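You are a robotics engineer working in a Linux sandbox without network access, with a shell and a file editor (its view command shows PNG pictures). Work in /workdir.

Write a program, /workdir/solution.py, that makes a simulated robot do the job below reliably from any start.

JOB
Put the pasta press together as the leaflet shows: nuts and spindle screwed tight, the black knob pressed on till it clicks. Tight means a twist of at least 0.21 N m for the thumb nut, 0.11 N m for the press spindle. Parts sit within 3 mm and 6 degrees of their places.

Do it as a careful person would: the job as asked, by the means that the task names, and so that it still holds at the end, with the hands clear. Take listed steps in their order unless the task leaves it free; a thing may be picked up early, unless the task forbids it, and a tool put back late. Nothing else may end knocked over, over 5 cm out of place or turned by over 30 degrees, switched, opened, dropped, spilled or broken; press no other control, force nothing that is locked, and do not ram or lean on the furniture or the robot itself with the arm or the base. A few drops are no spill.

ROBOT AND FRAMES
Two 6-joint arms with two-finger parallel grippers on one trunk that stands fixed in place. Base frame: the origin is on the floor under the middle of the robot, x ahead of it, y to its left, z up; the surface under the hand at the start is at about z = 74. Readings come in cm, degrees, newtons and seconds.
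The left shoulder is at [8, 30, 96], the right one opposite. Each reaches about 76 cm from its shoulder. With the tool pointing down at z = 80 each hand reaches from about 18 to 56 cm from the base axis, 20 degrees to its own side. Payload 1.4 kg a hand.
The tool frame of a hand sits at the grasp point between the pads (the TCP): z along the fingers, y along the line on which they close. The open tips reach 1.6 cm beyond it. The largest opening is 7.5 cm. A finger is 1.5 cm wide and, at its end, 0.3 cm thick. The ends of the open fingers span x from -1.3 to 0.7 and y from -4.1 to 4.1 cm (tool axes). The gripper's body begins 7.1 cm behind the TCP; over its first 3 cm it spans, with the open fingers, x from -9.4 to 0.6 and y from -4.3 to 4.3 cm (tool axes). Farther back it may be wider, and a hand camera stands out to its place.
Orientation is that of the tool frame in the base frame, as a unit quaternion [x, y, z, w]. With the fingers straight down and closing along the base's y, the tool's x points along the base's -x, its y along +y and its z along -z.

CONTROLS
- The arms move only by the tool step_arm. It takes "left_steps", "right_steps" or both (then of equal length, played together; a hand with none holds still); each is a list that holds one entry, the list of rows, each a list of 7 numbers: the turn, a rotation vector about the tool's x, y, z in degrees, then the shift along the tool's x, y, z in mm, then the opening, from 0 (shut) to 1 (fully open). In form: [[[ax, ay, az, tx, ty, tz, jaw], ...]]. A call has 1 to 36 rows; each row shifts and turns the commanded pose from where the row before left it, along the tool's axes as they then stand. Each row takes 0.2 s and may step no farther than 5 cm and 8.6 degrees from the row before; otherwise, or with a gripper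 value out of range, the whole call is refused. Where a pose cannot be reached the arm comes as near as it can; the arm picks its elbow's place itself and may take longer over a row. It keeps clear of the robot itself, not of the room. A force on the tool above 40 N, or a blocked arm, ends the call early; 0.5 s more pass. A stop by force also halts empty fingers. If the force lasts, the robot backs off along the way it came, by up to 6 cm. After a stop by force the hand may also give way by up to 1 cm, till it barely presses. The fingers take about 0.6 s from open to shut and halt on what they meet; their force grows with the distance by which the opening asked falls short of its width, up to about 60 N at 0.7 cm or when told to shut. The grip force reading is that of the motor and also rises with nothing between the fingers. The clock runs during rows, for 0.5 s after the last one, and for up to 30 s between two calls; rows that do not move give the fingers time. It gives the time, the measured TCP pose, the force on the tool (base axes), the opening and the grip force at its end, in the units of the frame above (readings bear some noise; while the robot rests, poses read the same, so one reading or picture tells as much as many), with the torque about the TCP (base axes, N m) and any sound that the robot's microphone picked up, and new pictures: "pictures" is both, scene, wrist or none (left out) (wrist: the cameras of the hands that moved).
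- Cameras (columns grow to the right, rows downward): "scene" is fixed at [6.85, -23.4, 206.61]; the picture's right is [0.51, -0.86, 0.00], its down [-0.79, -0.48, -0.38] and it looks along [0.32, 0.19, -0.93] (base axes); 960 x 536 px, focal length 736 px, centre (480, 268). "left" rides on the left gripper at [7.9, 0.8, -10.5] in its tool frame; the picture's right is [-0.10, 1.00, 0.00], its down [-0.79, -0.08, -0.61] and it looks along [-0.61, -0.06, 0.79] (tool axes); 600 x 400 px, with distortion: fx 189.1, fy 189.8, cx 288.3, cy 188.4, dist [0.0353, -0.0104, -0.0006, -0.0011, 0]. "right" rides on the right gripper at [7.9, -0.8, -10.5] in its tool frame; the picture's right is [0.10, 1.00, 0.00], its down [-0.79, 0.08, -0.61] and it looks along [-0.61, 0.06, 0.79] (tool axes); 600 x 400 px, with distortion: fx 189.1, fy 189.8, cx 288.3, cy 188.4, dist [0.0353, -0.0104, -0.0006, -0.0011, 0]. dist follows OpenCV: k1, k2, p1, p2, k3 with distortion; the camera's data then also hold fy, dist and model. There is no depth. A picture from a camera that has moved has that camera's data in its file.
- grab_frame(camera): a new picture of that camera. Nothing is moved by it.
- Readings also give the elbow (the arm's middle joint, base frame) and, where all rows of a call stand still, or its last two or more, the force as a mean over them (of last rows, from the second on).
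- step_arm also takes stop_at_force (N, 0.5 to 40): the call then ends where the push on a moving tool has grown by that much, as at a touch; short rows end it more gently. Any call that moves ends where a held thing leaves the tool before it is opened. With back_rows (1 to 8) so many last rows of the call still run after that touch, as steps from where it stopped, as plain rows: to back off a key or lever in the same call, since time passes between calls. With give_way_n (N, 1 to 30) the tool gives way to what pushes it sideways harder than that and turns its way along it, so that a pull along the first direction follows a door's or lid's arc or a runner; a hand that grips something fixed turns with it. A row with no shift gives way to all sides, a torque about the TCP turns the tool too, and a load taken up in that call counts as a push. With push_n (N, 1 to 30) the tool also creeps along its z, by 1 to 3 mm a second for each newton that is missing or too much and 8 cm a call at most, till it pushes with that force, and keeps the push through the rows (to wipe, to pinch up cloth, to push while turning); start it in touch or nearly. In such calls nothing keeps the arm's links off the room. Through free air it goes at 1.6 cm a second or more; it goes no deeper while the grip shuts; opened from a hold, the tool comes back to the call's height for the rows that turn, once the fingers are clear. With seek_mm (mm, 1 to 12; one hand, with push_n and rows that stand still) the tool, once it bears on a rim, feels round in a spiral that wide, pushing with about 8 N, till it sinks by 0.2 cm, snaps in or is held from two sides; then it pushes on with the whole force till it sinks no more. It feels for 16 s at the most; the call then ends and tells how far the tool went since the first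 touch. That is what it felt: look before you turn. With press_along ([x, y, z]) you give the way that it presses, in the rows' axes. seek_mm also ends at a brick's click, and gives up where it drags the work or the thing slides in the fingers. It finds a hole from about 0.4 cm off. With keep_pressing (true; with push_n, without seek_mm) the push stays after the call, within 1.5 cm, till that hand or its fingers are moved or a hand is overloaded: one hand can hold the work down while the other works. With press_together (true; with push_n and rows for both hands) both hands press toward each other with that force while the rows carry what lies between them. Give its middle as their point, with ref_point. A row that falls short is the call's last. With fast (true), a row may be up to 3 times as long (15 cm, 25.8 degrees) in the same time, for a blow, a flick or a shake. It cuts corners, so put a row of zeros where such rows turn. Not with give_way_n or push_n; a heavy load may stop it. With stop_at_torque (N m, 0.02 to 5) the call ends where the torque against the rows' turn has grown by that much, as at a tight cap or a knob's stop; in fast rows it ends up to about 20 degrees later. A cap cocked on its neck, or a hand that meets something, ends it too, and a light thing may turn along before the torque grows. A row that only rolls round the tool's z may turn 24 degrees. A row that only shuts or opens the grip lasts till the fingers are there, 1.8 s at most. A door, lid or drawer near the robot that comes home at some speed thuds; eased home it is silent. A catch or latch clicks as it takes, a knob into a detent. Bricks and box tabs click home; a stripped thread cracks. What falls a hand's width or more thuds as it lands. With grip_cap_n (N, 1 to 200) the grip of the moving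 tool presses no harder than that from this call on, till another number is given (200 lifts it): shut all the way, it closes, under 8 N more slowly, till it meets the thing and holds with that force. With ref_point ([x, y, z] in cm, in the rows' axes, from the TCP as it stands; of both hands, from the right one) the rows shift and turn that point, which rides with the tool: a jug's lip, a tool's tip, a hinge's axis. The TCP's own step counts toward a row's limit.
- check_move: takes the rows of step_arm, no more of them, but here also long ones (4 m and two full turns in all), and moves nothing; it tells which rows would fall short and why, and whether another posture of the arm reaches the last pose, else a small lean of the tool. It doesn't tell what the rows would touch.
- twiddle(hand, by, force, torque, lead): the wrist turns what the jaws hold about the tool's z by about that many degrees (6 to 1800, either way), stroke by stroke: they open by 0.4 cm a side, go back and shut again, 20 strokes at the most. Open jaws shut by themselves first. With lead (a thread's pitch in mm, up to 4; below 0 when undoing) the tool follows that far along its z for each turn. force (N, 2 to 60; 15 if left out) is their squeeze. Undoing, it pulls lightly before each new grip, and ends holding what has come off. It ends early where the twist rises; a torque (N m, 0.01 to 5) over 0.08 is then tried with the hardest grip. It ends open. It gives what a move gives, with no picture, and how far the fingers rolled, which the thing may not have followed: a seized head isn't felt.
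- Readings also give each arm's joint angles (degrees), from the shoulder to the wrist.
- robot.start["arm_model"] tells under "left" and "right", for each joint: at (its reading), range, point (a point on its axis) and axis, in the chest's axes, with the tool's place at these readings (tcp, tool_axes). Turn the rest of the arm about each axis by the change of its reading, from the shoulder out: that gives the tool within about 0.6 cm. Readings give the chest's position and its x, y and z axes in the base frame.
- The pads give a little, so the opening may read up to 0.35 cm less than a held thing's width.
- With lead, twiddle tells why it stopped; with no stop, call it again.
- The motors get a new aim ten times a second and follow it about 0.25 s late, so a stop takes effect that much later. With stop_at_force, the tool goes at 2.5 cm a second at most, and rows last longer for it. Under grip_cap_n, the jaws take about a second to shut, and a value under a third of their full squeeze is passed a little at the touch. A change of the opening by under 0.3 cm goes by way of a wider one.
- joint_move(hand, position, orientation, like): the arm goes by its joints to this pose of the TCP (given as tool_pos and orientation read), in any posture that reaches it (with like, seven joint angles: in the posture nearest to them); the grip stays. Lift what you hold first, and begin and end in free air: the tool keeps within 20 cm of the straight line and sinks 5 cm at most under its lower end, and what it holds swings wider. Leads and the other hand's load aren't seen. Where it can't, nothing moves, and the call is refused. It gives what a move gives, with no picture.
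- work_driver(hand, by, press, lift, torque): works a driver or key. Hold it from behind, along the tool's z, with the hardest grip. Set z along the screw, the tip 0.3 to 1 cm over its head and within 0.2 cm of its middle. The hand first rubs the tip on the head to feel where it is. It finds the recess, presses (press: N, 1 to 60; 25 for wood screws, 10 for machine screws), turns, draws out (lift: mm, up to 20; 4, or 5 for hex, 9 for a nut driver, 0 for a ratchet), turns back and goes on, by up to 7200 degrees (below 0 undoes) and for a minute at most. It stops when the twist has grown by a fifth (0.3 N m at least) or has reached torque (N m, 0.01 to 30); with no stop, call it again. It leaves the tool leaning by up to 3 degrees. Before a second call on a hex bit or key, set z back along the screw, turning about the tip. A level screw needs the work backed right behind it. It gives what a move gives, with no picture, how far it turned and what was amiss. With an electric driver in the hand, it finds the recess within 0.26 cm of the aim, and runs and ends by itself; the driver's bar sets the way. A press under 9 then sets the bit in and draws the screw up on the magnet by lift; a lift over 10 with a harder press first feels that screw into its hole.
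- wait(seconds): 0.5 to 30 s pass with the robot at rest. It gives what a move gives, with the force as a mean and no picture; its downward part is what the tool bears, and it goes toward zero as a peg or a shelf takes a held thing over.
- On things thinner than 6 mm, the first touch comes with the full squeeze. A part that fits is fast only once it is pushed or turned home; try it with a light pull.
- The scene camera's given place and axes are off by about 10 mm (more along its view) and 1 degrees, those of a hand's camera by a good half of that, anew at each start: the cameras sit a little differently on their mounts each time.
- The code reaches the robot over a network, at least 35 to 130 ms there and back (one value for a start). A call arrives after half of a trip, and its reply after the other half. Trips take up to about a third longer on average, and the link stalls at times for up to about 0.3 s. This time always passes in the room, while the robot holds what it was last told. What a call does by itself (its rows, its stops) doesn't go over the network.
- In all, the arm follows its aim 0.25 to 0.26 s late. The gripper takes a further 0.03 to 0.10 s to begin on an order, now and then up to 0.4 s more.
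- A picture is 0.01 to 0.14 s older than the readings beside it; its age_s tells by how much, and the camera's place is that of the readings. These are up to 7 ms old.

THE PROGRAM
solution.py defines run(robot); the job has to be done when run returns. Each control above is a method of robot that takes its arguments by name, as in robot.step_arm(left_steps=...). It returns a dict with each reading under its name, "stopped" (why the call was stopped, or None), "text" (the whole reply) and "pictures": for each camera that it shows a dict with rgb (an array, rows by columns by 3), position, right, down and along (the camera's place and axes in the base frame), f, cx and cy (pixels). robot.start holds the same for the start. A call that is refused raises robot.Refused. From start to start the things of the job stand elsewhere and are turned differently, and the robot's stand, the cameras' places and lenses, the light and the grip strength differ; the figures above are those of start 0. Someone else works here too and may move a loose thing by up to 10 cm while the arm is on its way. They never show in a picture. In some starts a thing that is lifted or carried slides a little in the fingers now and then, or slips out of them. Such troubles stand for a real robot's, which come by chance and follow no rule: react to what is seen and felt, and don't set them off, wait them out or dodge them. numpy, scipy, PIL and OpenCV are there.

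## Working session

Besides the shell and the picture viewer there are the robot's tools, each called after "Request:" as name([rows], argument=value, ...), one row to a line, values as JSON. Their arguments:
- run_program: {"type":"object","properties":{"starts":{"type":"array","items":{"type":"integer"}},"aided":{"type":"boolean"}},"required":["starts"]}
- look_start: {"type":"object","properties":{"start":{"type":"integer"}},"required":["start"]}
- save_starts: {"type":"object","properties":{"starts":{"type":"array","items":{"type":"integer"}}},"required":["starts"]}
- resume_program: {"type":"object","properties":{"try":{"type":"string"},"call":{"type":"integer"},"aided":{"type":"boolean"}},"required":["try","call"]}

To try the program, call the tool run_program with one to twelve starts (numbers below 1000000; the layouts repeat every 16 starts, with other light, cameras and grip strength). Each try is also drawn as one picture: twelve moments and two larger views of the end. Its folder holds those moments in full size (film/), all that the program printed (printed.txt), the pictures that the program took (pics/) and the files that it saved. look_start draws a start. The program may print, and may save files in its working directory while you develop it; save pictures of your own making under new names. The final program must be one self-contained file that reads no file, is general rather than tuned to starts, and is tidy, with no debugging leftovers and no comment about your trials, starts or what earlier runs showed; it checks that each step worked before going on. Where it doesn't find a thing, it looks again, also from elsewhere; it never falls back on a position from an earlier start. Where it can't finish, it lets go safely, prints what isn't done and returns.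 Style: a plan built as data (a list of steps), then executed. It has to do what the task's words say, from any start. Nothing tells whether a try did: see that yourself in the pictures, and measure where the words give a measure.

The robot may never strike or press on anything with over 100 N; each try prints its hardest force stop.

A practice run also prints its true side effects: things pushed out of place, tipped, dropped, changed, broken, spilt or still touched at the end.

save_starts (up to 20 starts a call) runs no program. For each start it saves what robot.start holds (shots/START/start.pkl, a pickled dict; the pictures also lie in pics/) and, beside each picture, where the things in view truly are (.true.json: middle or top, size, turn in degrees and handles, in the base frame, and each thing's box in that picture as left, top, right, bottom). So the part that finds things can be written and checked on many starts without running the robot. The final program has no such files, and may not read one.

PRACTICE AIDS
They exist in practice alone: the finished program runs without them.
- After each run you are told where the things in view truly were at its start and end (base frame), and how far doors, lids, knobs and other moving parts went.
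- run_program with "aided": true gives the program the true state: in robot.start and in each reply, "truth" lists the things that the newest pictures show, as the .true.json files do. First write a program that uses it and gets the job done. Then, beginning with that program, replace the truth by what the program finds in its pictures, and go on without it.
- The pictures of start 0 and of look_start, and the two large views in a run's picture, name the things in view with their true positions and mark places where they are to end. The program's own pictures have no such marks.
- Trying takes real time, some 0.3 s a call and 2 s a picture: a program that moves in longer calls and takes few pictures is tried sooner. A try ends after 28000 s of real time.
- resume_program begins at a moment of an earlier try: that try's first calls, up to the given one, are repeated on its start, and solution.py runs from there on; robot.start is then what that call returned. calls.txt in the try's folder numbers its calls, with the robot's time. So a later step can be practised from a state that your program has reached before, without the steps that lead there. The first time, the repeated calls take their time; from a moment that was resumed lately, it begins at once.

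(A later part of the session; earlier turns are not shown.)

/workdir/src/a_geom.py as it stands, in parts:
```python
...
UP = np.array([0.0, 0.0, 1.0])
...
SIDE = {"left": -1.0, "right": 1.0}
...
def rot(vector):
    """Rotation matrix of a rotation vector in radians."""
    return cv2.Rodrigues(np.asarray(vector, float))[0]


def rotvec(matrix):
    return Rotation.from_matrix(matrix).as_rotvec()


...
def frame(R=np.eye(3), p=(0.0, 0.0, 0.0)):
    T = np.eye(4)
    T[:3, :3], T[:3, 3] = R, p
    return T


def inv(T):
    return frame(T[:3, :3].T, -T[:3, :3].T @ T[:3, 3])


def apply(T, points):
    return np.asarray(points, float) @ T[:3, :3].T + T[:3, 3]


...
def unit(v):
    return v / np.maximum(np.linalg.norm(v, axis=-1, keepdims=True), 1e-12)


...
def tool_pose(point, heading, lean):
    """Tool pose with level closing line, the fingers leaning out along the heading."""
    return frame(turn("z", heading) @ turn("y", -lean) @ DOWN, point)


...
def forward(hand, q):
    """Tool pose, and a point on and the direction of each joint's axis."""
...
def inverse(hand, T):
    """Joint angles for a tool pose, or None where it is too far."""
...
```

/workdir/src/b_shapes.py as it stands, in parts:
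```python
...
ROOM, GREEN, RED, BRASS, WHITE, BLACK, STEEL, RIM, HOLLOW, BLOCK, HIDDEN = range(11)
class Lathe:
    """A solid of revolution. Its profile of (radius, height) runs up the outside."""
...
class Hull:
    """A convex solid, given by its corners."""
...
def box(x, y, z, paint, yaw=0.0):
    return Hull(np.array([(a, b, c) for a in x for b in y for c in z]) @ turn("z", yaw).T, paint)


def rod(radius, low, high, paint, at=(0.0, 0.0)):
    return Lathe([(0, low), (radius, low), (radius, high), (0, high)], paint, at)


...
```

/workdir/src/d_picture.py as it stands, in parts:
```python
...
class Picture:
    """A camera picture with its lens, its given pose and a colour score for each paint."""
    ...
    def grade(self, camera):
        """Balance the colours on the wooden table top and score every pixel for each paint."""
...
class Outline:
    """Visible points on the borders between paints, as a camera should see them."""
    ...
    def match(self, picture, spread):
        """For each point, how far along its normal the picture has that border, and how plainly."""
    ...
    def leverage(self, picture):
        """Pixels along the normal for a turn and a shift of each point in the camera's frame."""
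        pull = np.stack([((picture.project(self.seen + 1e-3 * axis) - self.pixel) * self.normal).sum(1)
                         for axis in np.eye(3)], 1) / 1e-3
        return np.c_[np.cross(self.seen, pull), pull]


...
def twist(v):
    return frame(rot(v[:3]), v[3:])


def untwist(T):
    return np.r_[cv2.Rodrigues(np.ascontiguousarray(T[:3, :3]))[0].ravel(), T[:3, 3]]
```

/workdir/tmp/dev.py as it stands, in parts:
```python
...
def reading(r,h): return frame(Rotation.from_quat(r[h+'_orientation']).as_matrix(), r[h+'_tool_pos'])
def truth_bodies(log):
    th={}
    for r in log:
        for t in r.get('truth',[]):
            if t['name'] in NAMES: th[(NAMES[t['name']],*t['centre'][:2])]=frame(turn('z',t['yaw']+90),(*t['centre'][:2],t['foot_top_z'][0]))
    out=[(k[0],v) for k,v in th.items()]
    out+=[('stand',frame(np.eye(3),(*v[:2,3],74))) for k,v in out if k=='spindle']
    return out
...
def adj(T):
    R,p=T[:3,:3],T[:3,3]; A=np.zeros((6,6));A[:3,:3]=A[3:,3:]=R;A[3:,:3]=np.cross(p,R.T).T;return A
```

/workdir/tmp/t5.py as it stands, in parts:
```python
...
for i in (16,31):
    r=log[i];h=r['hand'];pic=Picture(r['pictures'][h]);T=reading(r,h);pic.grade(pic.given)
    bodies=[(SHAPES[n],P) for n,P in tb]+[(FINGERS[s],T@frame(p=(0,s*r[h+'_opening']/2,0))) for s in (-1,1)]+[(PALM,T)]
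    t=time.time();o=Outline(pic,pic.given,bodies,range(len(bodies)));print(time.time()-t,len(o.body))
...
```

View /workdir/tmp/a.png

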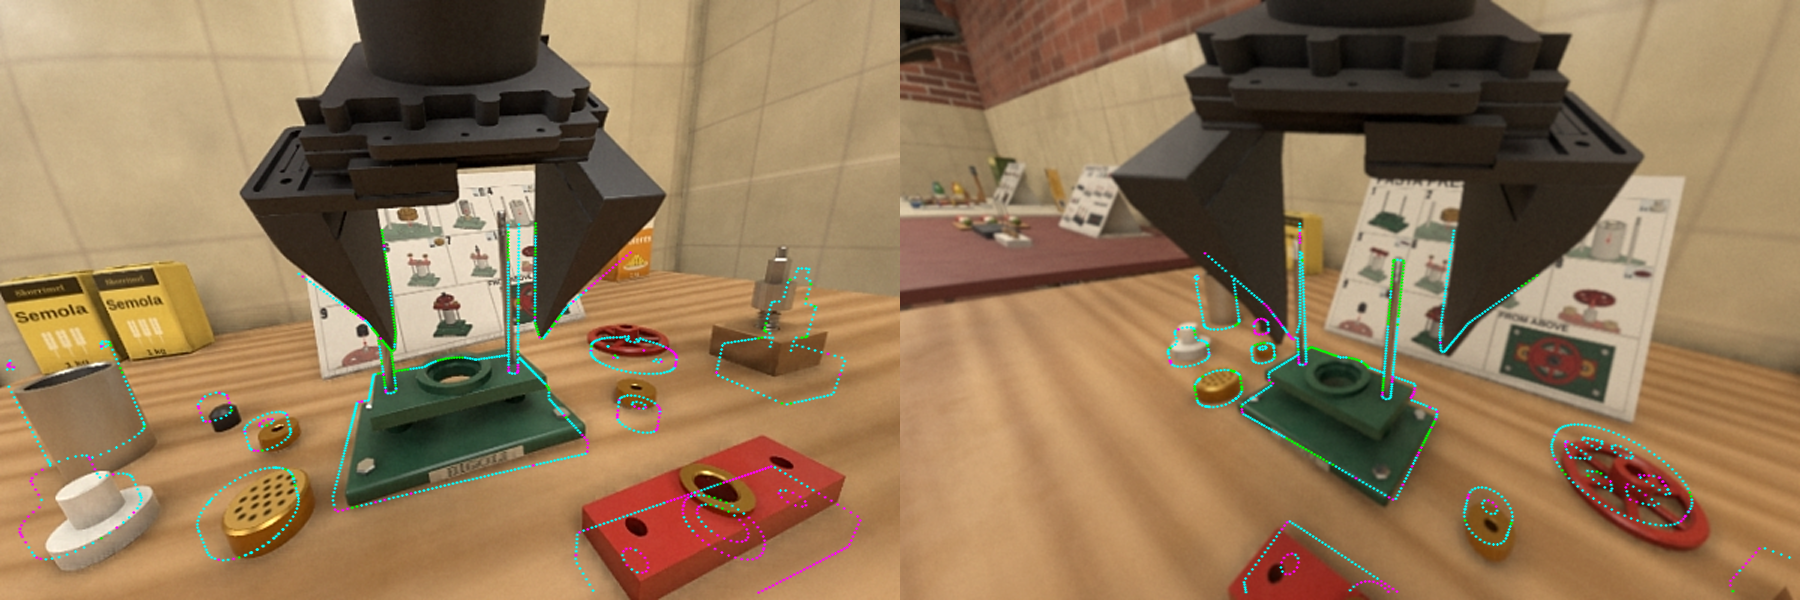

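```bash
cd /workdir && cat > tmp/ba.py <<'EOF'
from dev import *
import os
P0=dict(A=5.4,B=9.0,h0=1.1,ch=0.12,a=3.35,b=6.8,z1=3.7,z2=4.8,rr=3.0,zr=5.5,py=5.2,pr=0.4,zt=17.6,lr=1.0,ly=5.2,
 dr=2.3,dc=0.2,dh=2.0,br=2.8,bi=2.4,bh=8.5,sr=2.3,sh=1.6,sr2=1.1,sh2=4.2,yx=1.8,yy=6.9,yh=1.9,ur=1.5,uh=2.2,ui=0.95,hr=0.5,hy=5.2,
 nr=1.5,nh=1.6,ni=0.5,tr=0.7,tz=4.8,cr=1.4,cz=7.6,xr=0.7,xz=9.9,ir=0.35,iz=11.0,sx=3.0,sy=3.0,sz=3.7,
 wi=3.8,wo=4.7,wh=0.9,wc=0.2,wr=1.35,wz=2.3,wb=0.7,ww=0.35,w0=0.1,w1=0.8,kr=1.1,kh=1.6,kr2=0.65,kh2=2.1,
 f0z=1.9,f0n=0.1,f0f=-1.0,f0t=0.15,f1z=-1.0,f1n=0.4,f1f=-3.2,f1t=0.53,f2n=0.72,f2f=-5.7,f2t=1.9,fi=0.0)
def build(p):
    class P: pass
    g=P(); g.__dict__.update(p)
    S={"base":[Hull([(sx*(g.A-c),sy*(g.B-c),z) for sx in(-1,1) for sy in(-1,1) for c,z in((g.ch,0),(0,g.ch),(0,g.h0-g.ch),(g.ch,g.h0))],GREEN),box((-g.a,g.a),(-g.b,g.b),(g.z1,g.z2),GREEN),Lathe([(g.rr,g.z2),(g.rr,g.zr),(0,g.zr)],GREEN)]+[s for k in(-1,1) for s in (rod(g.lr,g.h0,g.z1,GREEN,(0,k*g.ly)),rod(g.pr,g.z2,g.zt,STEEL,(0,k*g.py)))],
    "die":[Lathe([(0,0),(g.dr-g.dc,0),(g.dr,g.dc),(g.dr,g.dh-g.dc),(g.dr-g.dc,g.dh),(0,g.dh)],BRASS)],
    "barrel":[Lathe([(g.bi,0),(g.br,0),(g.br,g.bh),(g.bi,g.bh),(g.bi,0)],[STEEL,STEEL,RIM,HOLLOW])],
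    "piston":[Lathe([(0,0),(g.sr,0),(g.sr,g.sh),(g.sr2,g.sh),(g.sr2,g.sh2),(0,g.sh2)],WHITE)],
    "yoke":[box((-g.yx,g.yx),(-g.yy,g.yy),(0,g.yh),RED),Lathe([(g.ur,g.yh),(g.ur,g.uh),(g.ui,g.uh),(0,g.uh)],[BRASS,BRASS,HOLLOW])]+[Lathe([(g.hr,g.yh+.005),(0,g.yh+.005)],HOLLOW,(0,k*g.hy)) for k in(-1,1)],
    "nut":[Lathe([(0,0),(g.nr,0),(g.nr,g.nh),(g.ni,g.nh),(0,g.nh)],[BRASS,BRASS,BRASS,HOLLOW])],
    "spindle":[Lathe([(0,0),(g.tr,0),(g.tr,g.tz),(g.cr,g.tz),(g.cr,g.cz),(g.xr,g.cz),(g.xr,g.xz),(g.ir,g.xz),(g.ir,g.iz),(0,g.iz)],STEEL)],
    "stand":[box((-g.sx,g.sx),(-g.sy,g.sy),(0,g.sz),BLOCK)],
    "wheel":[Lathe([(g.wi+g.wc,0),(g.wo-g.wc,0),(g.wo,g.wc),(g.wo,g.wh-g.wc),(g.wo-g.wc,g.wh),(g.wi+g.wc,g.wh),(g.wi,g.wh-g.wc),(g.wi,g.wc),(g.wi+g.wc,0)],RED),Lathe([(0,0),(g.wr,0),(g.wr,g.wz),(g.wb,g.wz),(0,g.wz)],[RED,RED,RED,HOLLOW])]+[box((-3.9,3.9),(-g.ww,g.ww),(g.w0,g.w1),RED,a) for a in(30,90,150)],
    "knob":[Lathe([(0,0),(g.kr,0),(g.kr,g.kh),(g.kr2,g.kh2),(0,g.kh2)],BLACK)]}
    for side in(-1,1):
        rings=[[(x,side*(y+g.fi),z) for x in(n,f) for y in(0,t)] for z,n,f,t in[(g.f0z,g.f0n,g.f0f,g.f0t),(g.f1z,g.f1n,g.f1f,g.f1t),(-4.4,g.f2n,g.f2f,g.f2t)]]
        S[side]=[Hull(rings[0]+rings[1],BLACK),Hull(rings[1]+rings[2],BLACK),FINGERS[side][2]]
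    return S
def verts(s): return s.corners if isinstance(s,Hull) else np.c_[s.profile,np.full(len(s.profile),s.at[1])]
def derivs(p):
    S=build(p);D={(n,k):np.zeros(verts(s).shape+(len(p),)) for n in S for k,s in enumerate(S[n])}
    for j,key in enumerate(p):
        S2=build({**p,key:p[key]+1e-3})
        for n in S:
            for k,s in enumerate(S[n]): D[n,k][...,j]=(verts(S2[n][k])-verts(s))/1e-3
    return S,D
def disp(s,D,L):
    if isinstance(s,Hull): V=s.corners;segs=np.array(s.lines);Q=L
    else: V=s.profile;segs=np.c_[np.arange(len(V)-1),np.arange(1,len(V))];d=L-s.at;Q=np.c_[np.hypot(d[:,0],d[:,1]),d[:,2]]
    a,b=V[segs[:,0]],V[segs[:,1]];t=np.clip(((Q[:,None]-a)*(b-a)).sum(2)/np.maximum(((b-a)**2).sum(1),1e-9),0,1)
    i=np.linalg.norm(Q[:,None]-a-t[...,None]*(b-a),axis=2).argmin(1);t=t[np.arange(len(i)),i][:,None,None]
    E=D[segs[i,0]]*(1-t)+D[segs[i,1]]*t
    if isinstance(s,Hull): return E
    u=unit(d*[1,1,0]);return u[:,:,None]*E[:,None,0]+UP[None,:,None]*E[:,None,1]+np.array([0,1,0])[None,:,None]*E[:,None,2]
if __name__=='__main__':
  views=[];base={};mount={};lens={}
  for st in (0,3,5,7):
    log=pickle.load(open(f'runs/004_start{st}/log.pkl','rb'));tb=truth_bodies(log);base[st]=frame(np.eye(3),(50.2,-5.3,74))
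    for i,r in enumerate(log):
        h=r['hand']
        if h not in r['pictures']: continue
        pic=Picture(r['pictures'][h]);T=reading(r,h);mount.setdefault((st,h),inv(T)@pic.given);lens.setdefault((st,h),np.zeros(5))
        views.append(dict(st=st,i=i,h=h,data=r['pictures'][h],T=T,C=None,tb=tb,open=r[h+'_opening'],q=np.delete(r[h+'_joint angles'],2),given=pic.given))
    del log
  nominal=dict(mount)
  p=dict(P0)
  if os.path.exists('tmp/ba.pkl'):
    pp,base,mount,lens,vs,_=pickle.load(open('tmp/ba.pkl','rb'));p.update(pp)
    for v,u in zip(views,vs): v['C']=u['C']
  keys=list(mount);sts=list(base);n0=len(p);N=n0+3*len(sts)+11*len(keys)
  LENS=float(sys.argv[2])
  for it in range(int(sys.argv[1])):
    S,D=derivs(p);H=np.zeros((N,N));G=np.zeros(N);last={};stat={}
    for v in views:
        key=(v['st'],v['h']);pic=Picture(v['data']);pic.grade(pic.given)
        L=lens[key];pic.focal=pic.focal*(1+L[0]);pic.middle=pic.middle+L[1:3];pic.dist=pic.dist+[L[3],0,0,0,0]
        first=v['C'] is None
        if first: v['C']=pic.given@last.get(key,np.eye(4))
        names=[n for n,_ in v['tb']]+['base',-1,1]
        for sp in ([8,8,6,6,4,3,2,1.2,1] if first else [1.2,0.8]):
            T=v['C']@inv(mount[key])
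            bodies=[(S[n],P) for n,P in v['tb']]+[(S['base'],base[v['st']])]+[(S[s],T@frame(p=(0,s*v['open']/2,0))) for s in(-1,1)]+[(PALM,T)]
            o=Outline(pic,v['C'],bodies,range(len(names)));off,q=o.match(pic,np.full(len(o.body),float(sp)));J=o.leverage(pic);off=off-L[4]*(o.outer==ROOM)*np.isin(o.inner,(GREEN,BLACK,RED))
            fin=o.body>=len(names)-2
            w=(q>0.1)*np.minimum(q/0.5,1)*np.where(o.clear,1,0.4)
            def solve(m,prior):
                d=np.zeros(6)
                for _ in range(6):
                    ww=w*m/(1+((off-J@d)/(0.5*sp))**2);d=np.linalg.solve((J.T*ww)@J+np.diag(prior),(J.T*ww)@off)
                return d
            d=solve(~fin,[100]*3+[1]*3);v['C']=v['C']@inv(twist(d))
            if first and key not in last: mount[key]=mount[key]@inv(twist(solve(fin,[1e5]*3+[3]*3)))
        last[key]=inv(pic.given)@v['C']
        r=off-(J@d)*~fin;w=w/(1+(r/0.4)**2)/0.3**2/3
        v['good']=np.mean((np.abs(r)<1)[~fin]&(q>0.1)[~fin])
        if v['good']<0.5: continue
        A=np.zeros((len(r),N))
        for b,n in enumerate(names):
            Tc=inv(v['C'])@bodies[b][1]
            m=(o.body==b);stat.setdefault(n,[]).extend(zip(r[m],q[m]))
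            for k,s in enumerate(S[n]):
                m=(o.body==b)&(o.solid==k)
                if m.any(): A[m,:n0]=np.einsum('ij,ijk->ik',J[m,3:]@Tc[:3,:3],disp(s,D[n,k],o.local[m]))
            if n=='base': m=o.body==b;c=n0+3*sts.index(v['st']);A[m,c:c+3]=(J[m]@adj(Tc))[:,2:5]
        c=n0+3*len(sts)+11*keys.index(key);A[fin,c:c+6]=J[fin]
        e=((o.pixel-pic.middle)*o.normal).sum(1);A[:,c+6]=e;A[:,c+7:c+9]=o.normal;A[:,c+9]=e*((o.seen[:,:2]/o.seen[:,2:])**2).sum(1);A[:,c+10]=(o.outer==ROOM)*np.isin(o.inner,(GREEN,BLACK,RED))
        B=J*~fin[:,None];Hb=np.linalg.inv((B.T*w)@B+np.eye(6));X=(A.T*w)@B
        v['cov']=Hb
        H+=(A.T*w)@A-X@Hb@X.T;G+=(A.T*w)@r-X@Hb@((B.T*w)@r)
    fixed='dr dh br bh sr sh2 yx yy uh nr nh cr iz wo wz kr kh2'.split()
    for j,k in enumerate(p): s=0.03 if k in fixed else 0.3;H[j,j]+=1/s**2;G[j]+=(P0[k]-p[k])/s**2
    for j,key in enumerate(keys):
        c=n0+3*len(sts)+11*j;s=np.array([.007]*3+[.3]*3+[.01*LENS,2*LENS,2*LENS,.01*LENS,.3]);H[c:c+11,c:c+11]+=np.diag(1/s**2);G[c:c+11]+=np.r_[untwist(inv(nominal[key])@mount[key]),-lens[key]]/s**2
    d=np.linalg.solve(H,G)
    for j,k in enumerate(p): p[k]+=d[j]
    for j,st in enumerate(sts): base[st]=base[st]@twist(np.r_[0,0,d[n0+3*j:n0+3*j+3],0])
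    for j,key in enumerate(keys): c=n0+3*len(sts)+11*j;mount[key]=mount[key]@inv(twist(d[c:c+6]));lens[key]=lens[key]+d[c+6:c+11]
    print(it,'good',np.percentile([v['good'] for v in views],[0,5,50]),'step',np.abs(d[:n0]).max())
  print({k:round(float(x),2) for k,x in p.items()})
  for st in sts: print(st,base[st][:3,3],np.degrees(rotvec(base[st][:3,:3]))[2].round(2))
  for k in keys: e=untwist(inv(nominal[k])@mount[k]);print(k,np.degrees(e[:3]),mount[k][:3,3]-nominal[k][:3,3],lens[k]*[100,1,1,100,1])
  print({n:(round(float(np.median(np.abs(np.array(s)[np.array(s)[:,1]>.1,0]))),2),round(float(np.mean(np.array(s)[:,1]>.1)),2)) for n,s in stat.items()})
  pickle.dump((p,base,mount,lens,[{k:x for k,x in v.items() if k!='data'} for v in views],nominal),open('tmp/ba.pkl','wb'))
EOF
export OMP_NUM_THREADS=1 OPENBLAS_NUM_THREADS=1; time python3 tmp/ba.py 6 1
```

```text
0 good [0.36 0.49 0.62] step 0.972765664745998
1 good [0.4  0.57 0.74] step 0.14933114857678248
2 good [0.44 0.62 0.77] step 0.19925291429551548
3 good [0.46 0.64 0.77] step 0.0711928019464074
4 good [0.48 0.64 0.78] step 0.08872434702071318
5 good [0.48 0.64 0.78] step 0.154323918910246
{'A': 5.38, 'B': 8.89, 'h0': 1.3, 'ch': 0.09, 'a': 3.38, 'b': 6.76, 'z1': 3.82, 'z2': 4.94, 'rr': 3.2, 'zr': 5.64, 'py': 5.2, 'pr': 0.38, 'zt': 17.64, 'lr': 1.0, 'ly': 5.2, 'dr': 2.27, 'dc': 0.04, 'dh': 1.81, 'br': 2.78, 'bi': 2.33, 'bh': 8.41, 'sr': 2.28, 'sh': 1.61, 'sr2': 1.09, 'sh2': 4.12, 'yx': 1.79, 'yy': 6.88, 'yh': 1.77, 'ur': 1.5, 'uh': 2.12, 'ui': 0.86, 'hr': 0.44, 'hy': 5.19, 'nr': 1.49, 'nh': 1.56, 'ni': 0.39, 'tr': 0.74, 'tz': 4.99, 'cr': 1.41, 'cz': 7.54, 'xr': 0.76, 'xz': 9.68, 'ir': 0.39, 'iz': 10.86, 'sx': 2.97, 'sy': 2.97, 'sz': 3.53, 'wi': 3.69, 'wo': 4.67, 'wh': 0.93, 'wc': 0.15, 'wr': 1.38, 'wz': 2.28, 'wb':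 0.7, 'ww': 0.24, 'w0': -0.37, 'w1': 0.83, 'kr': 1.08, 'kh': 1.62, 'kr2': 0.69, 'kh2': 2.05, 'f0z': 1.42, 'f0n': 0.32, 'f0f': -0.94, 'f0t': 0.25, 'f1z': -1.56, 'f1n': 0.55, 'f1f': -3.13, 'f1t': 0.61, 'f2n': 0.71, 'f2f': -4.78, 'f2t': 1.63, 'fi': 0.03}
0 [50.   -5.02 74.  ] 0.01
3 [50.01 -4.99 74.  ] 0.02
5 [49.99 -5.05 74.  ] 0.04
7 [50.03 -4.99 74.  ] 0.03
(0, 'left') [0.65 0.4  0.29] [0.36 0.36 0.44] [-0.16 -0.23 -0.57  0.07 -0.14]
(0, 'right') [ 0.08 -0.15 -0.43] [ 0.28 -0.34 -0.23] [ 0.07  0.3  -0.53  0.1  -0.15]
(3, 'left') [-0.67  0.38 -0.15] [-0.09 -0.1  -0.06] [-0.54  0.49 -0.43  0.   -0.  ]
(3, 'right') [-0.38 -0.13 -0.44] [-1.24 -0.87  1.54] [-0.61  0.12 -0.02 -0.05  0.  ]
(5, 'left') [-0.04  0.39  0.51] [ 0.41 -0.04 -0.73] [-0.37 -0.01  0.24  0.12 -0.  ]
(5, 'right') [-0.53 -0.37  0.77] [-0.65 -0.09  0.73] [-0.29  0.21 -0.32  0.08 -0.11]
(7, 'left') [-0.43  0.49  0.52] [-0.12  0.22 -0.2 ] [-0.37  0.37  0.04 -0.08 -0.06]
(7, 'right') [-0.2  -0.55 -0.31] [-0.35 -0.65  0.09] [-0.48  0.11  0.06 -0.15 -0.04]
{'die': (0.34, 0.94), 'barrel': (0.26, 0.96), 'piston': (0.29, 0.83), 'yoke': (0.16, 0.9), 'wheel': (0.15, 0.73), 'nut': (0.37, 0.94), 'spindle': (0.28, 0.98), 'knob': (0.17, 0.76), 'stand': (0.19, 0.97), 'base': (0.16, 0.8), -1: (0.11, 0.93), 1: (0.11, 0.91)}
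real	2m49.329s
user	2m48.500s
sys	0m1.595s
```

```bash
cd /workdir && cat > tmp/t6.py <<'EOF'
from ba import *
p,base,mount,lens,views,nominal=pickle.load(open('tmp/ba.pkl','rb'))
for key in mount:
    vs=[v for v in views if (v['st'],v['h'])==key and v['good']>0.62 and np.sqrt(np.trace(v['cov'][3:,3:]))<0.15]
    h=key[1];E=[];Q=[]
    for v in vs:
        T=v['C']@inv(mount[key]);Tr=v['given']@inv(nominal[key])
        qt,qr=inverse(h,T),inverse(h,Tr)
        if qt is None or qr is None: continue
        E.append(np.r_[T[:3,3]-Tr[:3,3],np.degrees(rotvec(Tr[:3,:3].T@T[:3,:3])),qt-qr]);Q.append(qr)
        if key in[(5,'left'),(0,'right')]: print(v['i'],np.round(qr).astype(int),E[-1])
    print(key,len(E),'mean',np.mean(E,0),'\n     sd',np.std(E,0))
EOF
python3 tmp/t6.py
```

```text
(0, 'left') 20 mean [-0.38  0.16 -0.43  1.09  0.4  -6.45 -1.01 -0.93  2.35 -1.22 -1.6   5.55] 
     sd [0.19 0.18 0.14 0.38 0.34 0.19 0.23 0.45 0.76 0.51 0.23 0.18]
1 [-5  3 97 80 90  0] [-0.46  0.22 -0.22  1.05  1.89 -2.14  1.31  0.64  0.2   1.06  1.05 -0.81]
22 [11 38 54 86 90  1] [-0.13 -0.32 -0.18  1.22  2.18 -1.79  0.27  2.23 -2.98  2.93  1.23 -1.5 ]
23 [ 9 34 61 65 90  0] [-0.26 -0.1  -0.7   0.9   2.78 -2.23  0.49  2.45 -2.72  3.04  1.09 -1.74]
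24 [ 9 33 74 44 90  0] [-0.24 -0.05 -0.96  0.72  2.83 -2.2   0.47  2.38 -2.42  2.87  0.97 -1.76]
25 [22 16 79 65 90  0] [-0.09 -0.5  -0.66  1.41  2.79 -2.12  0.22  1.96 -1.41  2.23  1.51 -1.86]
26 [27 15 84 40 91  1] [ 0.19 -0.58 -1.16  1.26  3.02 -2.2  -0.09  2.3  -1.73  2.44  1.23 -2.2 ]
27 [ 24  17  82  42  76 -18] [ 0.11 -0.32 -1.22  0.18  3.32 -1.72  0.28  2.36 -1.84  2.59  1.41 -2.23]
28 [ 31  17  82  43 105  19] [ 0.15 -0.65 -1.03  1.99  2.13 -3.01 -0.16  2.06 -1.42  2.05  1.16 -2.41]
29 [26 19 77 68 91  1] [-0.1  -0.41 -0.5   1.53  2.8  -2.32  0.44  2.1  -1.88  2.59  1.64 -1.82]
30 [26 20 95 48 91  1] [-0.12 -0.55 -0.46  1.48  2.75 -2.29  0.24  1.95 -1.8   2.62  1.54 -1.98]
31 [ 26   9 114  27  91   1] [-0.07 -0.55 -0.85  1.26  2.95 -2.37  0.14  2.21 -1.51  2.25  1.34 -2.18]
32 [ 26   0 132   4  91   1] [ 0.1  -0.48 -1.15  1.06  3.09 -2.43  0.05  2.63 -1.56  2.01  1.12 -2.32]
33 [ 22  11 111  33  72 -34] [ 0.04 -0.5  -0.77 -0.66  3.54 -1.35  0.17  2.54 -2.32  3.15  1.57 -2.18]
34 [ 30  11 110  34 109  36] [-0.03 -0.72 -0.72  2.48  0.87 -2.97 -0.05  1.78 -0.86  1.32  1.53 -2.26]
35 [ 41  17 104  30 112  36] [ 0.19 -0.92 -0.85  2.61  0.98 -3.31 -0.35  1.85 -0.95  1.44  1.44 -2.69]
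36 [ 40  23 108  20 112  35] [ 0.11 -0.79 -0.8   2.41  1.08 -3.55 -0.19  1.94 -1.41  1.83  1.3  -2.8 ]
37 [ 37  30 101  27 106  35] [ 0.05 -0.8  -0.67  2.68  1.08 -3.14 -0.06  1.93 -1.77  2.32  1.6  -2.5 ]
38 [ 40  24 108  21 112  35] [ 0.22 -0.97 -0.87  2.66  1.11 -3.33 -0.45  2.1  -1.48  1.81  1.38 -2.76]
39 [ 26   9 115  26  91   1] [-0.06 -0.54 -0.85  1.25  2.92 -2.38  0.14  2.18 -1.5   2.24  1.33 -2.19]
40 [ 21   0 104  46  91   0] [-0.19 -0.34 -0.88  1.27  2.73 -2.38  0.55  1.77 -0.59  1.55  1.55 -1.83]
42 [-11  20  94  41  90   0] [-0.32  0.48 -0.72  0.54  2.69 -2.08  1.09  1.7  -1.28  2.27  1.02 -1.08]
43 [-11  22  99  33  90   0] [-0.29  0.49 -0.75  0.54  2.73 -2.06  1.09  1.86 -1.54  2.41  1.02 -1.06]
44 [ -9  25  95  40 106  40] [-0.37  0.34 -0.53  2.06  1.47 -2.68  0.85  1.87 -1.93  2.84  0.95 -1.12]
45 [-11  58  39  83  90   0] [-0.38  0.39 -0.28  0.83  2.5  -2.09  0.83  2.95 -4.49  4.05  0.83 -1.24]
46 [-12  23  99  33  90   0] [-0.3   0.5  -0.75  0.63  2.84 -2.06  1.13  1.97 -1.69  2.57  1.11 -1.02]
47 [-12  26 105  23  90   0] [-0.3   0.48 -0.7   0.56  2.85 -1.99  1.07  1.92 -1.9   2.83  1.04 -1.01]
48 [-12  21  94  41  90   0] [-0.28  0.46 -0.78  0.54  2.83 -2.05  1.04  1.96 -1.56  2.42  0.99 -1.09]
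49 [ 4 48 56 44 90  0] [-0.28 -0.15 -0.97  0.82  2.67 -1.86  0.28  2.6  -3.33  3.4   0.98 -1.59]
(0, 'right') 28 mean [-0.11 -0.25 -0.75  1.26  2.41 -2.36  0.39  2.08 -1.77  2.4   1.25 -1.83] 
     sd [0.2  0.47 0.26 0.8  0.76 0.52 0.49 0.41 0.86 0.64 0.23 0.58]
(3, 'left') 20 mean [ 0.07  0.45 -0.74 -0.74  1.95  0.69 -0.29  1.61 -1.22  1.7   0.43 -0.8 ] 
     sd [0.16 0.23 0.21 0.53 0.4  0.4  0.27 0.25 0.45 0.36 0.22 0.27]
(3, 'right') 29 mean [-0.44  0.12  0.2  -3.23 -1.82  2.77 -1.24 -2.78  3.89 -3.56 -3.66  1.6 ] 
     sd [0.4  0.32 0.21 0.92 1.17 0.5  0.63 0.98 1.45 0.97 0.44 0.54]
0 [-4  3 98 80 90  0] [-0.3   0.02 -0.14 -1.06  0.01  2.55  0.93 -0.67  1.03 -0.36  1.05 -1.62]
2 [11 37 55 87 90  1] [-0.08  0.08 -0.1  -1.35  0.24  2.24  0.67 -0.06  0.39 -0.08  1.36 -1.57]
3 [ 9 33 62 65 90  1] [-0.2  -0.17 -0.22 -1.06  0.64  2.66  0.94  0.2   0.1   0.34  1.38 -1.77]
4 [ 8 32 75 43 90  1] [-0.25 -0.17 -0.28 -0.99  0.57  2.7   0.9   0.05  0.41  0.11  1.43 -1.91]
5 [35 27 61 71 90  1] [-0.06 -0.04 -0.28 -1.6   0.55  2.49  1.01  0.42 -0.04  0.2   1.95 -1.52]
6 [37 28 66 46 91  1] [ 0.02  0.01 -0.56 -1.33  0.63  2.6   0.74  0.48  0.29 -0.13  1.81 -2.02]
7 [ 40  30  63  49 105  19] [-0.04 -0.03 -0.57 -1.28  0.04  2.87  0.75  0.57  0.32 -0.28  1.67 -2.14]
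8 [ 34  30  64  48  76 -17] [-0.05 -0.23 -0.65 -1.03  1.1   2.66  1.03  0.44  0.44 -0.31  1.96 -2.  ]
9 [37 33 55 76 90  1] [-0.03 -0.02 -0.34 -1.67  0.67  2.4   0.94  0.63 -0.23  0.29  1.92 -1.49]
10 [37 33 78 54 90  1] [-0.03  0.13 -0.39 -1.55  0.74  2.47  0.74  0.63 -0.13  0.25  1.74 -1.75]
11 [ 37  20 100  30  90   1] [-0.04  0.14 -0.41 -1.52  0.76  2.52  0.81  0.61 -0.09  0.27  1.91 -1.8 ]
12 [ 38  10 120   6  91   1] [-0.05  0.13 -0.49 -1.4   0.69  2.63  0.89  0.62  0.1  -0.01  2.02 -1.97]
13 [ 41  21  96  38 108  36] [-0.07  0.13 -0.38 -1.32 -0.43  2.73  0.72  0.66 -0.01 -0.    1.63 -1.9 ]
14 [ 34  21  97  37  73 -33] [ 0.02 -0.   -0.45 -0.81  1.56  2.68  0.91  0.54 -0.03  0.11  1.93 -2.06]
15 [ 49  30  85  36 112  35] [-0.01  0.15 -0.56 -1.51 -0.44  2.81  0.64  0.91 -0.09 -0.07  1.81 -2.  ]
16 [ 49  35  88  28 112  35] [-0.18  0.   -0.51 -1.28 -0.42  3.06  0.87  0.95 -0.3   0.07  1.71 -2.08]
17 [ 47  43  79  37 106  36] [-0.15  0.04 -0.5  -1.45 -0.44  2.91  0.82  0.95 -0.44  0.21  1.74 -1.97]
18 [ 49  36  88  28 112  35] [ 0.03  0.23 -0.58 -1.49 -0.36  2.81  0.5   1.06 -0.34  0.05  1.66 -2.11]
19 [ 38  20 101  30  91   1] [-0.13  0.01 -0.41 -1.52  0.72  2.75  1.07  0.62 -0.08  0.23  2.04 -1.8 ]
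20 [34 10 93 48 91  1] [-0.16 -0.12 -0.35 -1.38  0.62  2.78  1.29  0.45  0.11  0.11  2.   -1.63]
(5, 'left') 20 mean [-0.09  0.01 -0.41 -1.33  0.37  2.67  0.86  0.5   0.07  0.05  1.74 -1.85] 
     sd [0.09 0.12 0.15 0.23 0.56 0.19 0.17 0.39 0.33 0.2  0.26 0.2 ]
(5, 'right') 28 mean [-0.2  -0.03 -0.23 -0.11  0.01 -3.41  0.38 -0.38  1.07 -0.67  0.07 -3.08] 
     sd [0.08 0.11 0.07 0.22 0.21 0.16 0.18 0.34 0.57 0.42 0.31 0.12]
(7, 'left') 20 mean [-0.6  -0.48 -0.11  1.52 -1.99 -0.35  0.46 -2.62  4.68 -4.4  -1.04  0.59] 
     sd [0.16 0.16 0.18 0.73 0.63 0.5  0.45 0.78 1.14 0.62 0.31 0.36]
(7, 'right') 27 mean [-0.04 -0.28 -0.97  3.03  3.57 -1.99  0.98  3.52 -3.4   4.05  3.17 -0.74] 
     sd [0.26 0.6  0.36 0.97 1.46 0.7  0.76 0.56 1.32 1.03 0.23 0.87]
```

```bash
cd /workdir && cat > tmp/t7.py <<'EOF'
from ba import *
p,base,mount,lens,views,nominal=pickle.load(open('tmp/ba.pkl','rb'))
def feats(h,q,C,prev):
    T,P,A=forward(h,q);Ci=adj(inv(C))
    J=Ci@np.c_[A,np.cross(P,A)].T*np.pi/180
    masses=[(1.5,(P[1]+P[2])/2,1),(1.0,(P[2]+P[3])/2,2),(0.45,(P[3]+P[4])/2,3),(0.4,P[4],4),(0.6,apply(T,[-4,0,-10]),5)]
    tau=np.array([sum(m*9.8*np.cross(c-P[j],-UP)@A[j]/100 for m,c,k in masses if k>=j) for j in range(6)])
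    return dict(off=(J,2.5),mount=(np.eye(6)*([np.pi/180]*3+[1]*3),[.5]*3+[.4]*3),
      baseR=(Ci@adj(frame(p=P[0]))[:,:2]*np.pi/180,1),baseT=(Ci[:,3:],1),sag=((J*tau)[:,1:5],[.3,.3,1,1]),
      gain=(J*(q-[25,30,80,40,90,0])/57,1),back=(J*np.sign(q-prev)*(np.abs(q-prev)>1),.2),
      toolT=(Ci@adj(T)[:,3:],1),toolR=(Ci@adj(T)[:,:3]*np.pi/180,2),
      rotonly=(Ci@np.c_[A,np.cross(T[:3,3],A)].T*np.pi/180,2.5),
      links=(Ci[:,3:]@np.c_[unit(P[2]-P[1]),unit(P[3]-P[2]),unit(P[4]-P[3]),A[1],A[4]],.3))
for use in ['mount','off mount','off mount baseT','off mount baseT baseR','off mount sag','off mount gain','off mount back','off mount toolT','off mount rotonly','mount rotonly','mount rotonly sag','off mount links','off mount sag baseT','off mount sag back','off mount sag gain back links baseT baseR rotonly']:
  out=[];X=[]
  for key in mount:
    allv=[v for v in views if (v['st'],v['h'])==key];h=key[1];rows=[]
    for k,v in enumerate(allv):
        if not(v['good']>0.62 and np.sqrt(np.trace(v['cov'][3:,3:]))<0.15): continue
        F=feats(h,v['q'],v['given'],allv[max(k-1,0)]['q']);A=np.hstack([F[u][0] for u in use.split()]);s=np.concatenate([np.broadcast_to(F[u][1],F[u][0].shape[1]) for u in use.split()])
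        M=adj(nominal[key]);W=np.linalg.inv(M@v['cov']@M.T*4+np.diag([.002]*3+[.04]*3)**2)
        rows.append((M@A,M@untwist(inv(v['given'])@v['C']),W))
    H=np.diag(1/s**2)+sum(A.T@W@A for A,e,W in rows);G=sum(A.T@W@e for A,e,W in rows)
    X.append(np.linalg.solve(H,G))
    out+=[e-A@np.linalg.solve(H-A.T@W@A,G-A.T@W@e) for A,e,W in rows]
  print(f'{use:55s}',np.sqrt(np.mean(np.square(out),0))*([57.3]*3+[10]*3))
  if use in('off mount sag back',): print(np.array(X))
print('meas sd',np.median([np.sqrt(np.diag(v['cov'])) for v in views if 'cov' in v],0)*([57.3]*3+[10]*3))
EOF
python3 tmp/t7.py
```

```text
mount                                                   [0.71 0.87 0.46 2.34 3.47 2.02]
off mount                                               [0.3  0.28 0.19 1.85 3.35 1.84]
off mount baseT                                         [0.27 0.26 0.19 1.17 1.15 1.02]
off mount baseT baseR                                   [0.17 0.22 0.13 1.13 1.16 0.81]
off mount sag                                           [0.27 0.28 0.19 1.77 3.31 1.48]
off mount gain                                          [0.29 0.29 0.41 1.64 1.5  1.28]
off mount back                                          [0.32 0.3  0.16 1.92 3.28 1.77]
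off mount toolT                                         [0.3  0.28 0.19 1.85 3.35 1.84]
off mount rotonly                                       [0.3  0.26 0.17 1.85 3.4  1.95]
mount rotonly                                           [0.29 0.27 0.16 2.35 3.48 2.01]
mount rotonly sag                                       [0.29 0.28 0.19 1.96 3.23 2.13]
off mount links                                         [0.27 0.26 0.18 1.93 3.34 1.61]
off mount sag baseT                                     [0.27 0.22 0.18 1.18 1.1  1.  ]
off mount sag back                                      [0.3  0.31 0.16 1.8  3.23 1.44]
[[-0.74 -0.56  2.11  0.02 -0.95  5.54  0.02  0.12 -0.37  0.33 -0.89  0.08  0.06 -0.33  1.07  1.32 -0.12  0.02 -0.    0.06 -0.06  0.11]
 [ 0.18  1.96 -1.73  2.52  1.28 -2.18 -0.19 -0.03 -0.16 -0.11 -0.15  0.04 -0.08  0.1   0.66 -3.49 -0.18 -0.04 -0.01 -0.06 -0.53  0.01]
 [-0.31  1.64 -1.63  1.8   0.69 -0.47 -0.69 -0.06 -0.05 -0.05  0.01  0.23 -0.04  0.09  0.49  1.28 -0.14 -0.03 -0.   -0.   -0.1   0.02]
 [-0.87 -2.78  3.4  -3.41 -2.66  1.05 -0.25 -0.04  0.72 -0.95 -0.31  1.5   0.13 -0.23  0.85  6.35 -0.11  0.01  0.01  0.13  0.37  0.02]
 [ 0.42  0.57 -0.51  0.5   1.28 -2.26 -0.35  0.55  0.64 -0.36 -0.01 -0.79  0.01  0.01  0.34  0.5  -0.15  0.01  0.   -0.03 -0.13  0.05]
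 [ 0.05 -0.23  0.82 -0.31 -0.16 -2.49 -0.65  0.11  0.08 -0.1  -0.08  0.91  0.03 -0.1   0.4   0.27 -0.14 -0.03 -0.03 -0.03 -0.14 -0.  ]
 [ 0.44 -2.97  4.07 -2.78 -1.01  0.36 -0.66  0.5   0.22  0.18 -0.56 -0.21  0.16 -0.45  1.06  1.86 -0.11  0.05 -0.04 -0.03 -0.04  0.1 ]
 [ 1.06  3.56 -3.43  3.82  3.61 -1.18 -0.03 -0.31  0.31 -0.56  0.13  0.77 -0.16  0.19  0.76 -4.19 -0.22 -0.02 -0.01 -0.02 -0.67 -0.06]]
off mount sag gain back links baseT baseR rotonly       [0.15 0.19 0.09 1.05 0.84 0.77]
meas sd [0.06 0.03 0.03 0.19 0.31 0.16]
```

```bash
cd /workdir
cat > src/c_models.py <<'EOF'
from b_shapes import *  # build:drop

POST_Y, POST_TOP, SEAT_FLOOR, SEAT_RIM = 5.2, 17.65, 4.95, 5.65
SHAPES = {
    "base": [Hull([(x * (5.39 - cut), y * (8.9 - cut), z) for x in (-1, 1) for y in (-1, 1)
                   for cut, z in ((0.09, 0), (0, 0.09), (0, 1.21), (0.09, 1.3))], GREEN),
             box((-3.39, 3.39), (-6.77, 6.77), (3.82, SEAT_FLOOR), GREEN),
             Lathe([(3.2, SEAT_FLOOR), (3.2, SEAT_RIM), (2.4, SEAT_RIM), (2.4, SEAT_FLOOR)], GREEN)]
            + [solid for y in (-POST_Y, POST_Y) for solid in
               (rod(1.0, 1.3, 3.82, GREEN, (0, y)), rod(0.39, SEAT_FLOOR, POST_TOP, STEEL, (0, y)))],
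    "die": [Lathe([(0, 0), (2.15, 0), (2.3, 0.15), (2.3, 1.82), (2.15, 1.97), (0, 1.97)], BRASS)],
    "barrel": [Lathe([(2.35, 0), (2.79, 0), (2.79, 8.45), (2.35, 8.45), (2.35, 0)], [STEEL, STEEL, RIM, HOLLOW])],
    "piston": [Lathe([(0, 0), (2.29, 0), (2.29, 1.6), (1.1, 1.6), (1.1, 4.17), (0, 4.17)], WHITE)],
    "yoke": [box((-1.8, 1.8), (-6.9, 6.9), (0, 1.8), RED),
             Lathe([(1.5, 1.8), (1.5, 2.15), (0.86, 2.15), (0, 2.15)], [BRASS, BRASS, HOLLOW])]
            + [Lathe([(0.45, 1.805), (0, 1.805)], HOLLOW, (0, y)) for y in (-POST_Y, POST_Y)],
    "nut": [Lathe([(0, 0), (1.5, 0), (1.5, 1.58), (0.4, 1.58), (0, 1.58)], [BRASS, BRASS, BRASS, HOLLOW])],
    "spindle": [Lathe([(0, 0), (0.74, 0), (0.74, 5.0), (1.4, 5.0), (1.4, 7.55), (0.76, 7.55), (0.76, 9.7),
                       (0.4, 9.9), (0.4, 10.95), (0, 10.95)], STEEL)],
    "stand": [box((-2.98, 2.98), (-2.98, 2.98), (0, 3.55), BLOCK)],
    "wheel": [Lathe([(3.85, 0), (4.53, 0), (4.68, 0.15), (4.68, 0.78), (4.53, 0.93), (3.85, 0.93), (3.7, 0.78),
                     (3.7, 0.15), (3.85, 0)], RED),
              Lathe([(0, 0), (1.39, 0), (1.39, 2.29), (0.7, 2.29), (0, 2.29)], [RED, RED, RED, HOLLOW])]
             + [box((-3.8, 3.8), (-0.33, 0.33), (0.15, 0.78), RED, a) for a in (0, 60, 120)],
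    "knob": [Lathe([(0, 0), (1.09, 0), (1.09, 1.62), (0.69, 2.07), (0, 2.07)], BLACK)],
}
PAINT = {"base": GREEN, "die": BRASS, "barrel": STEEL, "piston": WHITE, "yoke": RED, "nut": BRASS,
         "spindle": STEEL, "stand": BLOCK, "wheel": RED, "knob": BLACK}
TURN_PERIOD = {"base": 180, "yoke": 180, "stand": 90, "wheel": 60}

# A finger in three levels, tip first: tool z, x of its two edges, thickness.
FINGER_LEVELS = [(1.42, 0.32, -0.94, 0.27), (-1.56, 0.55, -3.13, 0.63), (-4.4, 0.71, -4.78, 1.65)]


def finger(side):
    rings = [[(x, side * y, z) for x in (near, far) for y in (0, thick)] for z, near, far, thick in FINGER_LEVELS]
    return [Hull(rings[0] + rings[1], BLACK), Hull(rings[1] + rings[2], BLACK),
            Hull([(x, side * y, z) for z, xs in ((-4.4, (0.9, -5.0)), (-7.6, (1.3, -9.4)))
                  for x in xs for y in (-0.1, 2.4)], HIDDEN)]


FINGERS = {side: finger(side) for side in (-1, 1)}
PALM = [box((-9.6, 1.2), (-4.6, 4.6), (-10.0, -5.9), HIDDEN), box((-8.5, -0.4), (-3.9, 3.9), (-22.0, -10.0), HIDDEN)]
BOOM = [box((-1.0, 11.0), (-2.4, 2.4), (-14.5, -9.3), HIDDEN)]
EOF
cat > src/x_collect.py <<'EOF'

import pickle
def reading(r,h):
    return frame(Rotation.from_quat(r[h+'_orientation']).as_matrix(), r[h+'_tool_pos'])
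def rows_to(A,B,jaw,n=8):
    rv=rotvec(A[:3,:3].T@B[:3,:3]); d=B[:3,3]-A[:3,3]
    rows=[];R=A[:3,:3]
    for i in range(n):
        rows.append([*np.degrees(rv/n),*(R.T@d/n*10),jaw]); R=R@rot(rv/n)
    return [[float(x) for x in r] for r in rows]+[[0,0,0,0,0,0,jaw]]
def run(robot):
    r=robot.start; log=[dict(r)]
    for p,hd,lean,jaw in [((34,22,95),-12,3,1.0),((44,17,94),-15,18,0.5),((44,28,94),5,15,0.0)]:
        r=robot.step_arm(pictures='wrist',**{h+'_steps':[rows_to(reading(r,h),tool_pose((p[0],-s*p[1]-3,p[2]),-s*hd,lean),jaw)] for h,s in SIDE.items()})
        log.append(dict(r))
    pickle.dump(log,open('log.pkl','wb'))
EOF
cat src/a_geom.py src/x_collect.py > solution.py
```

```text
(no output)
```

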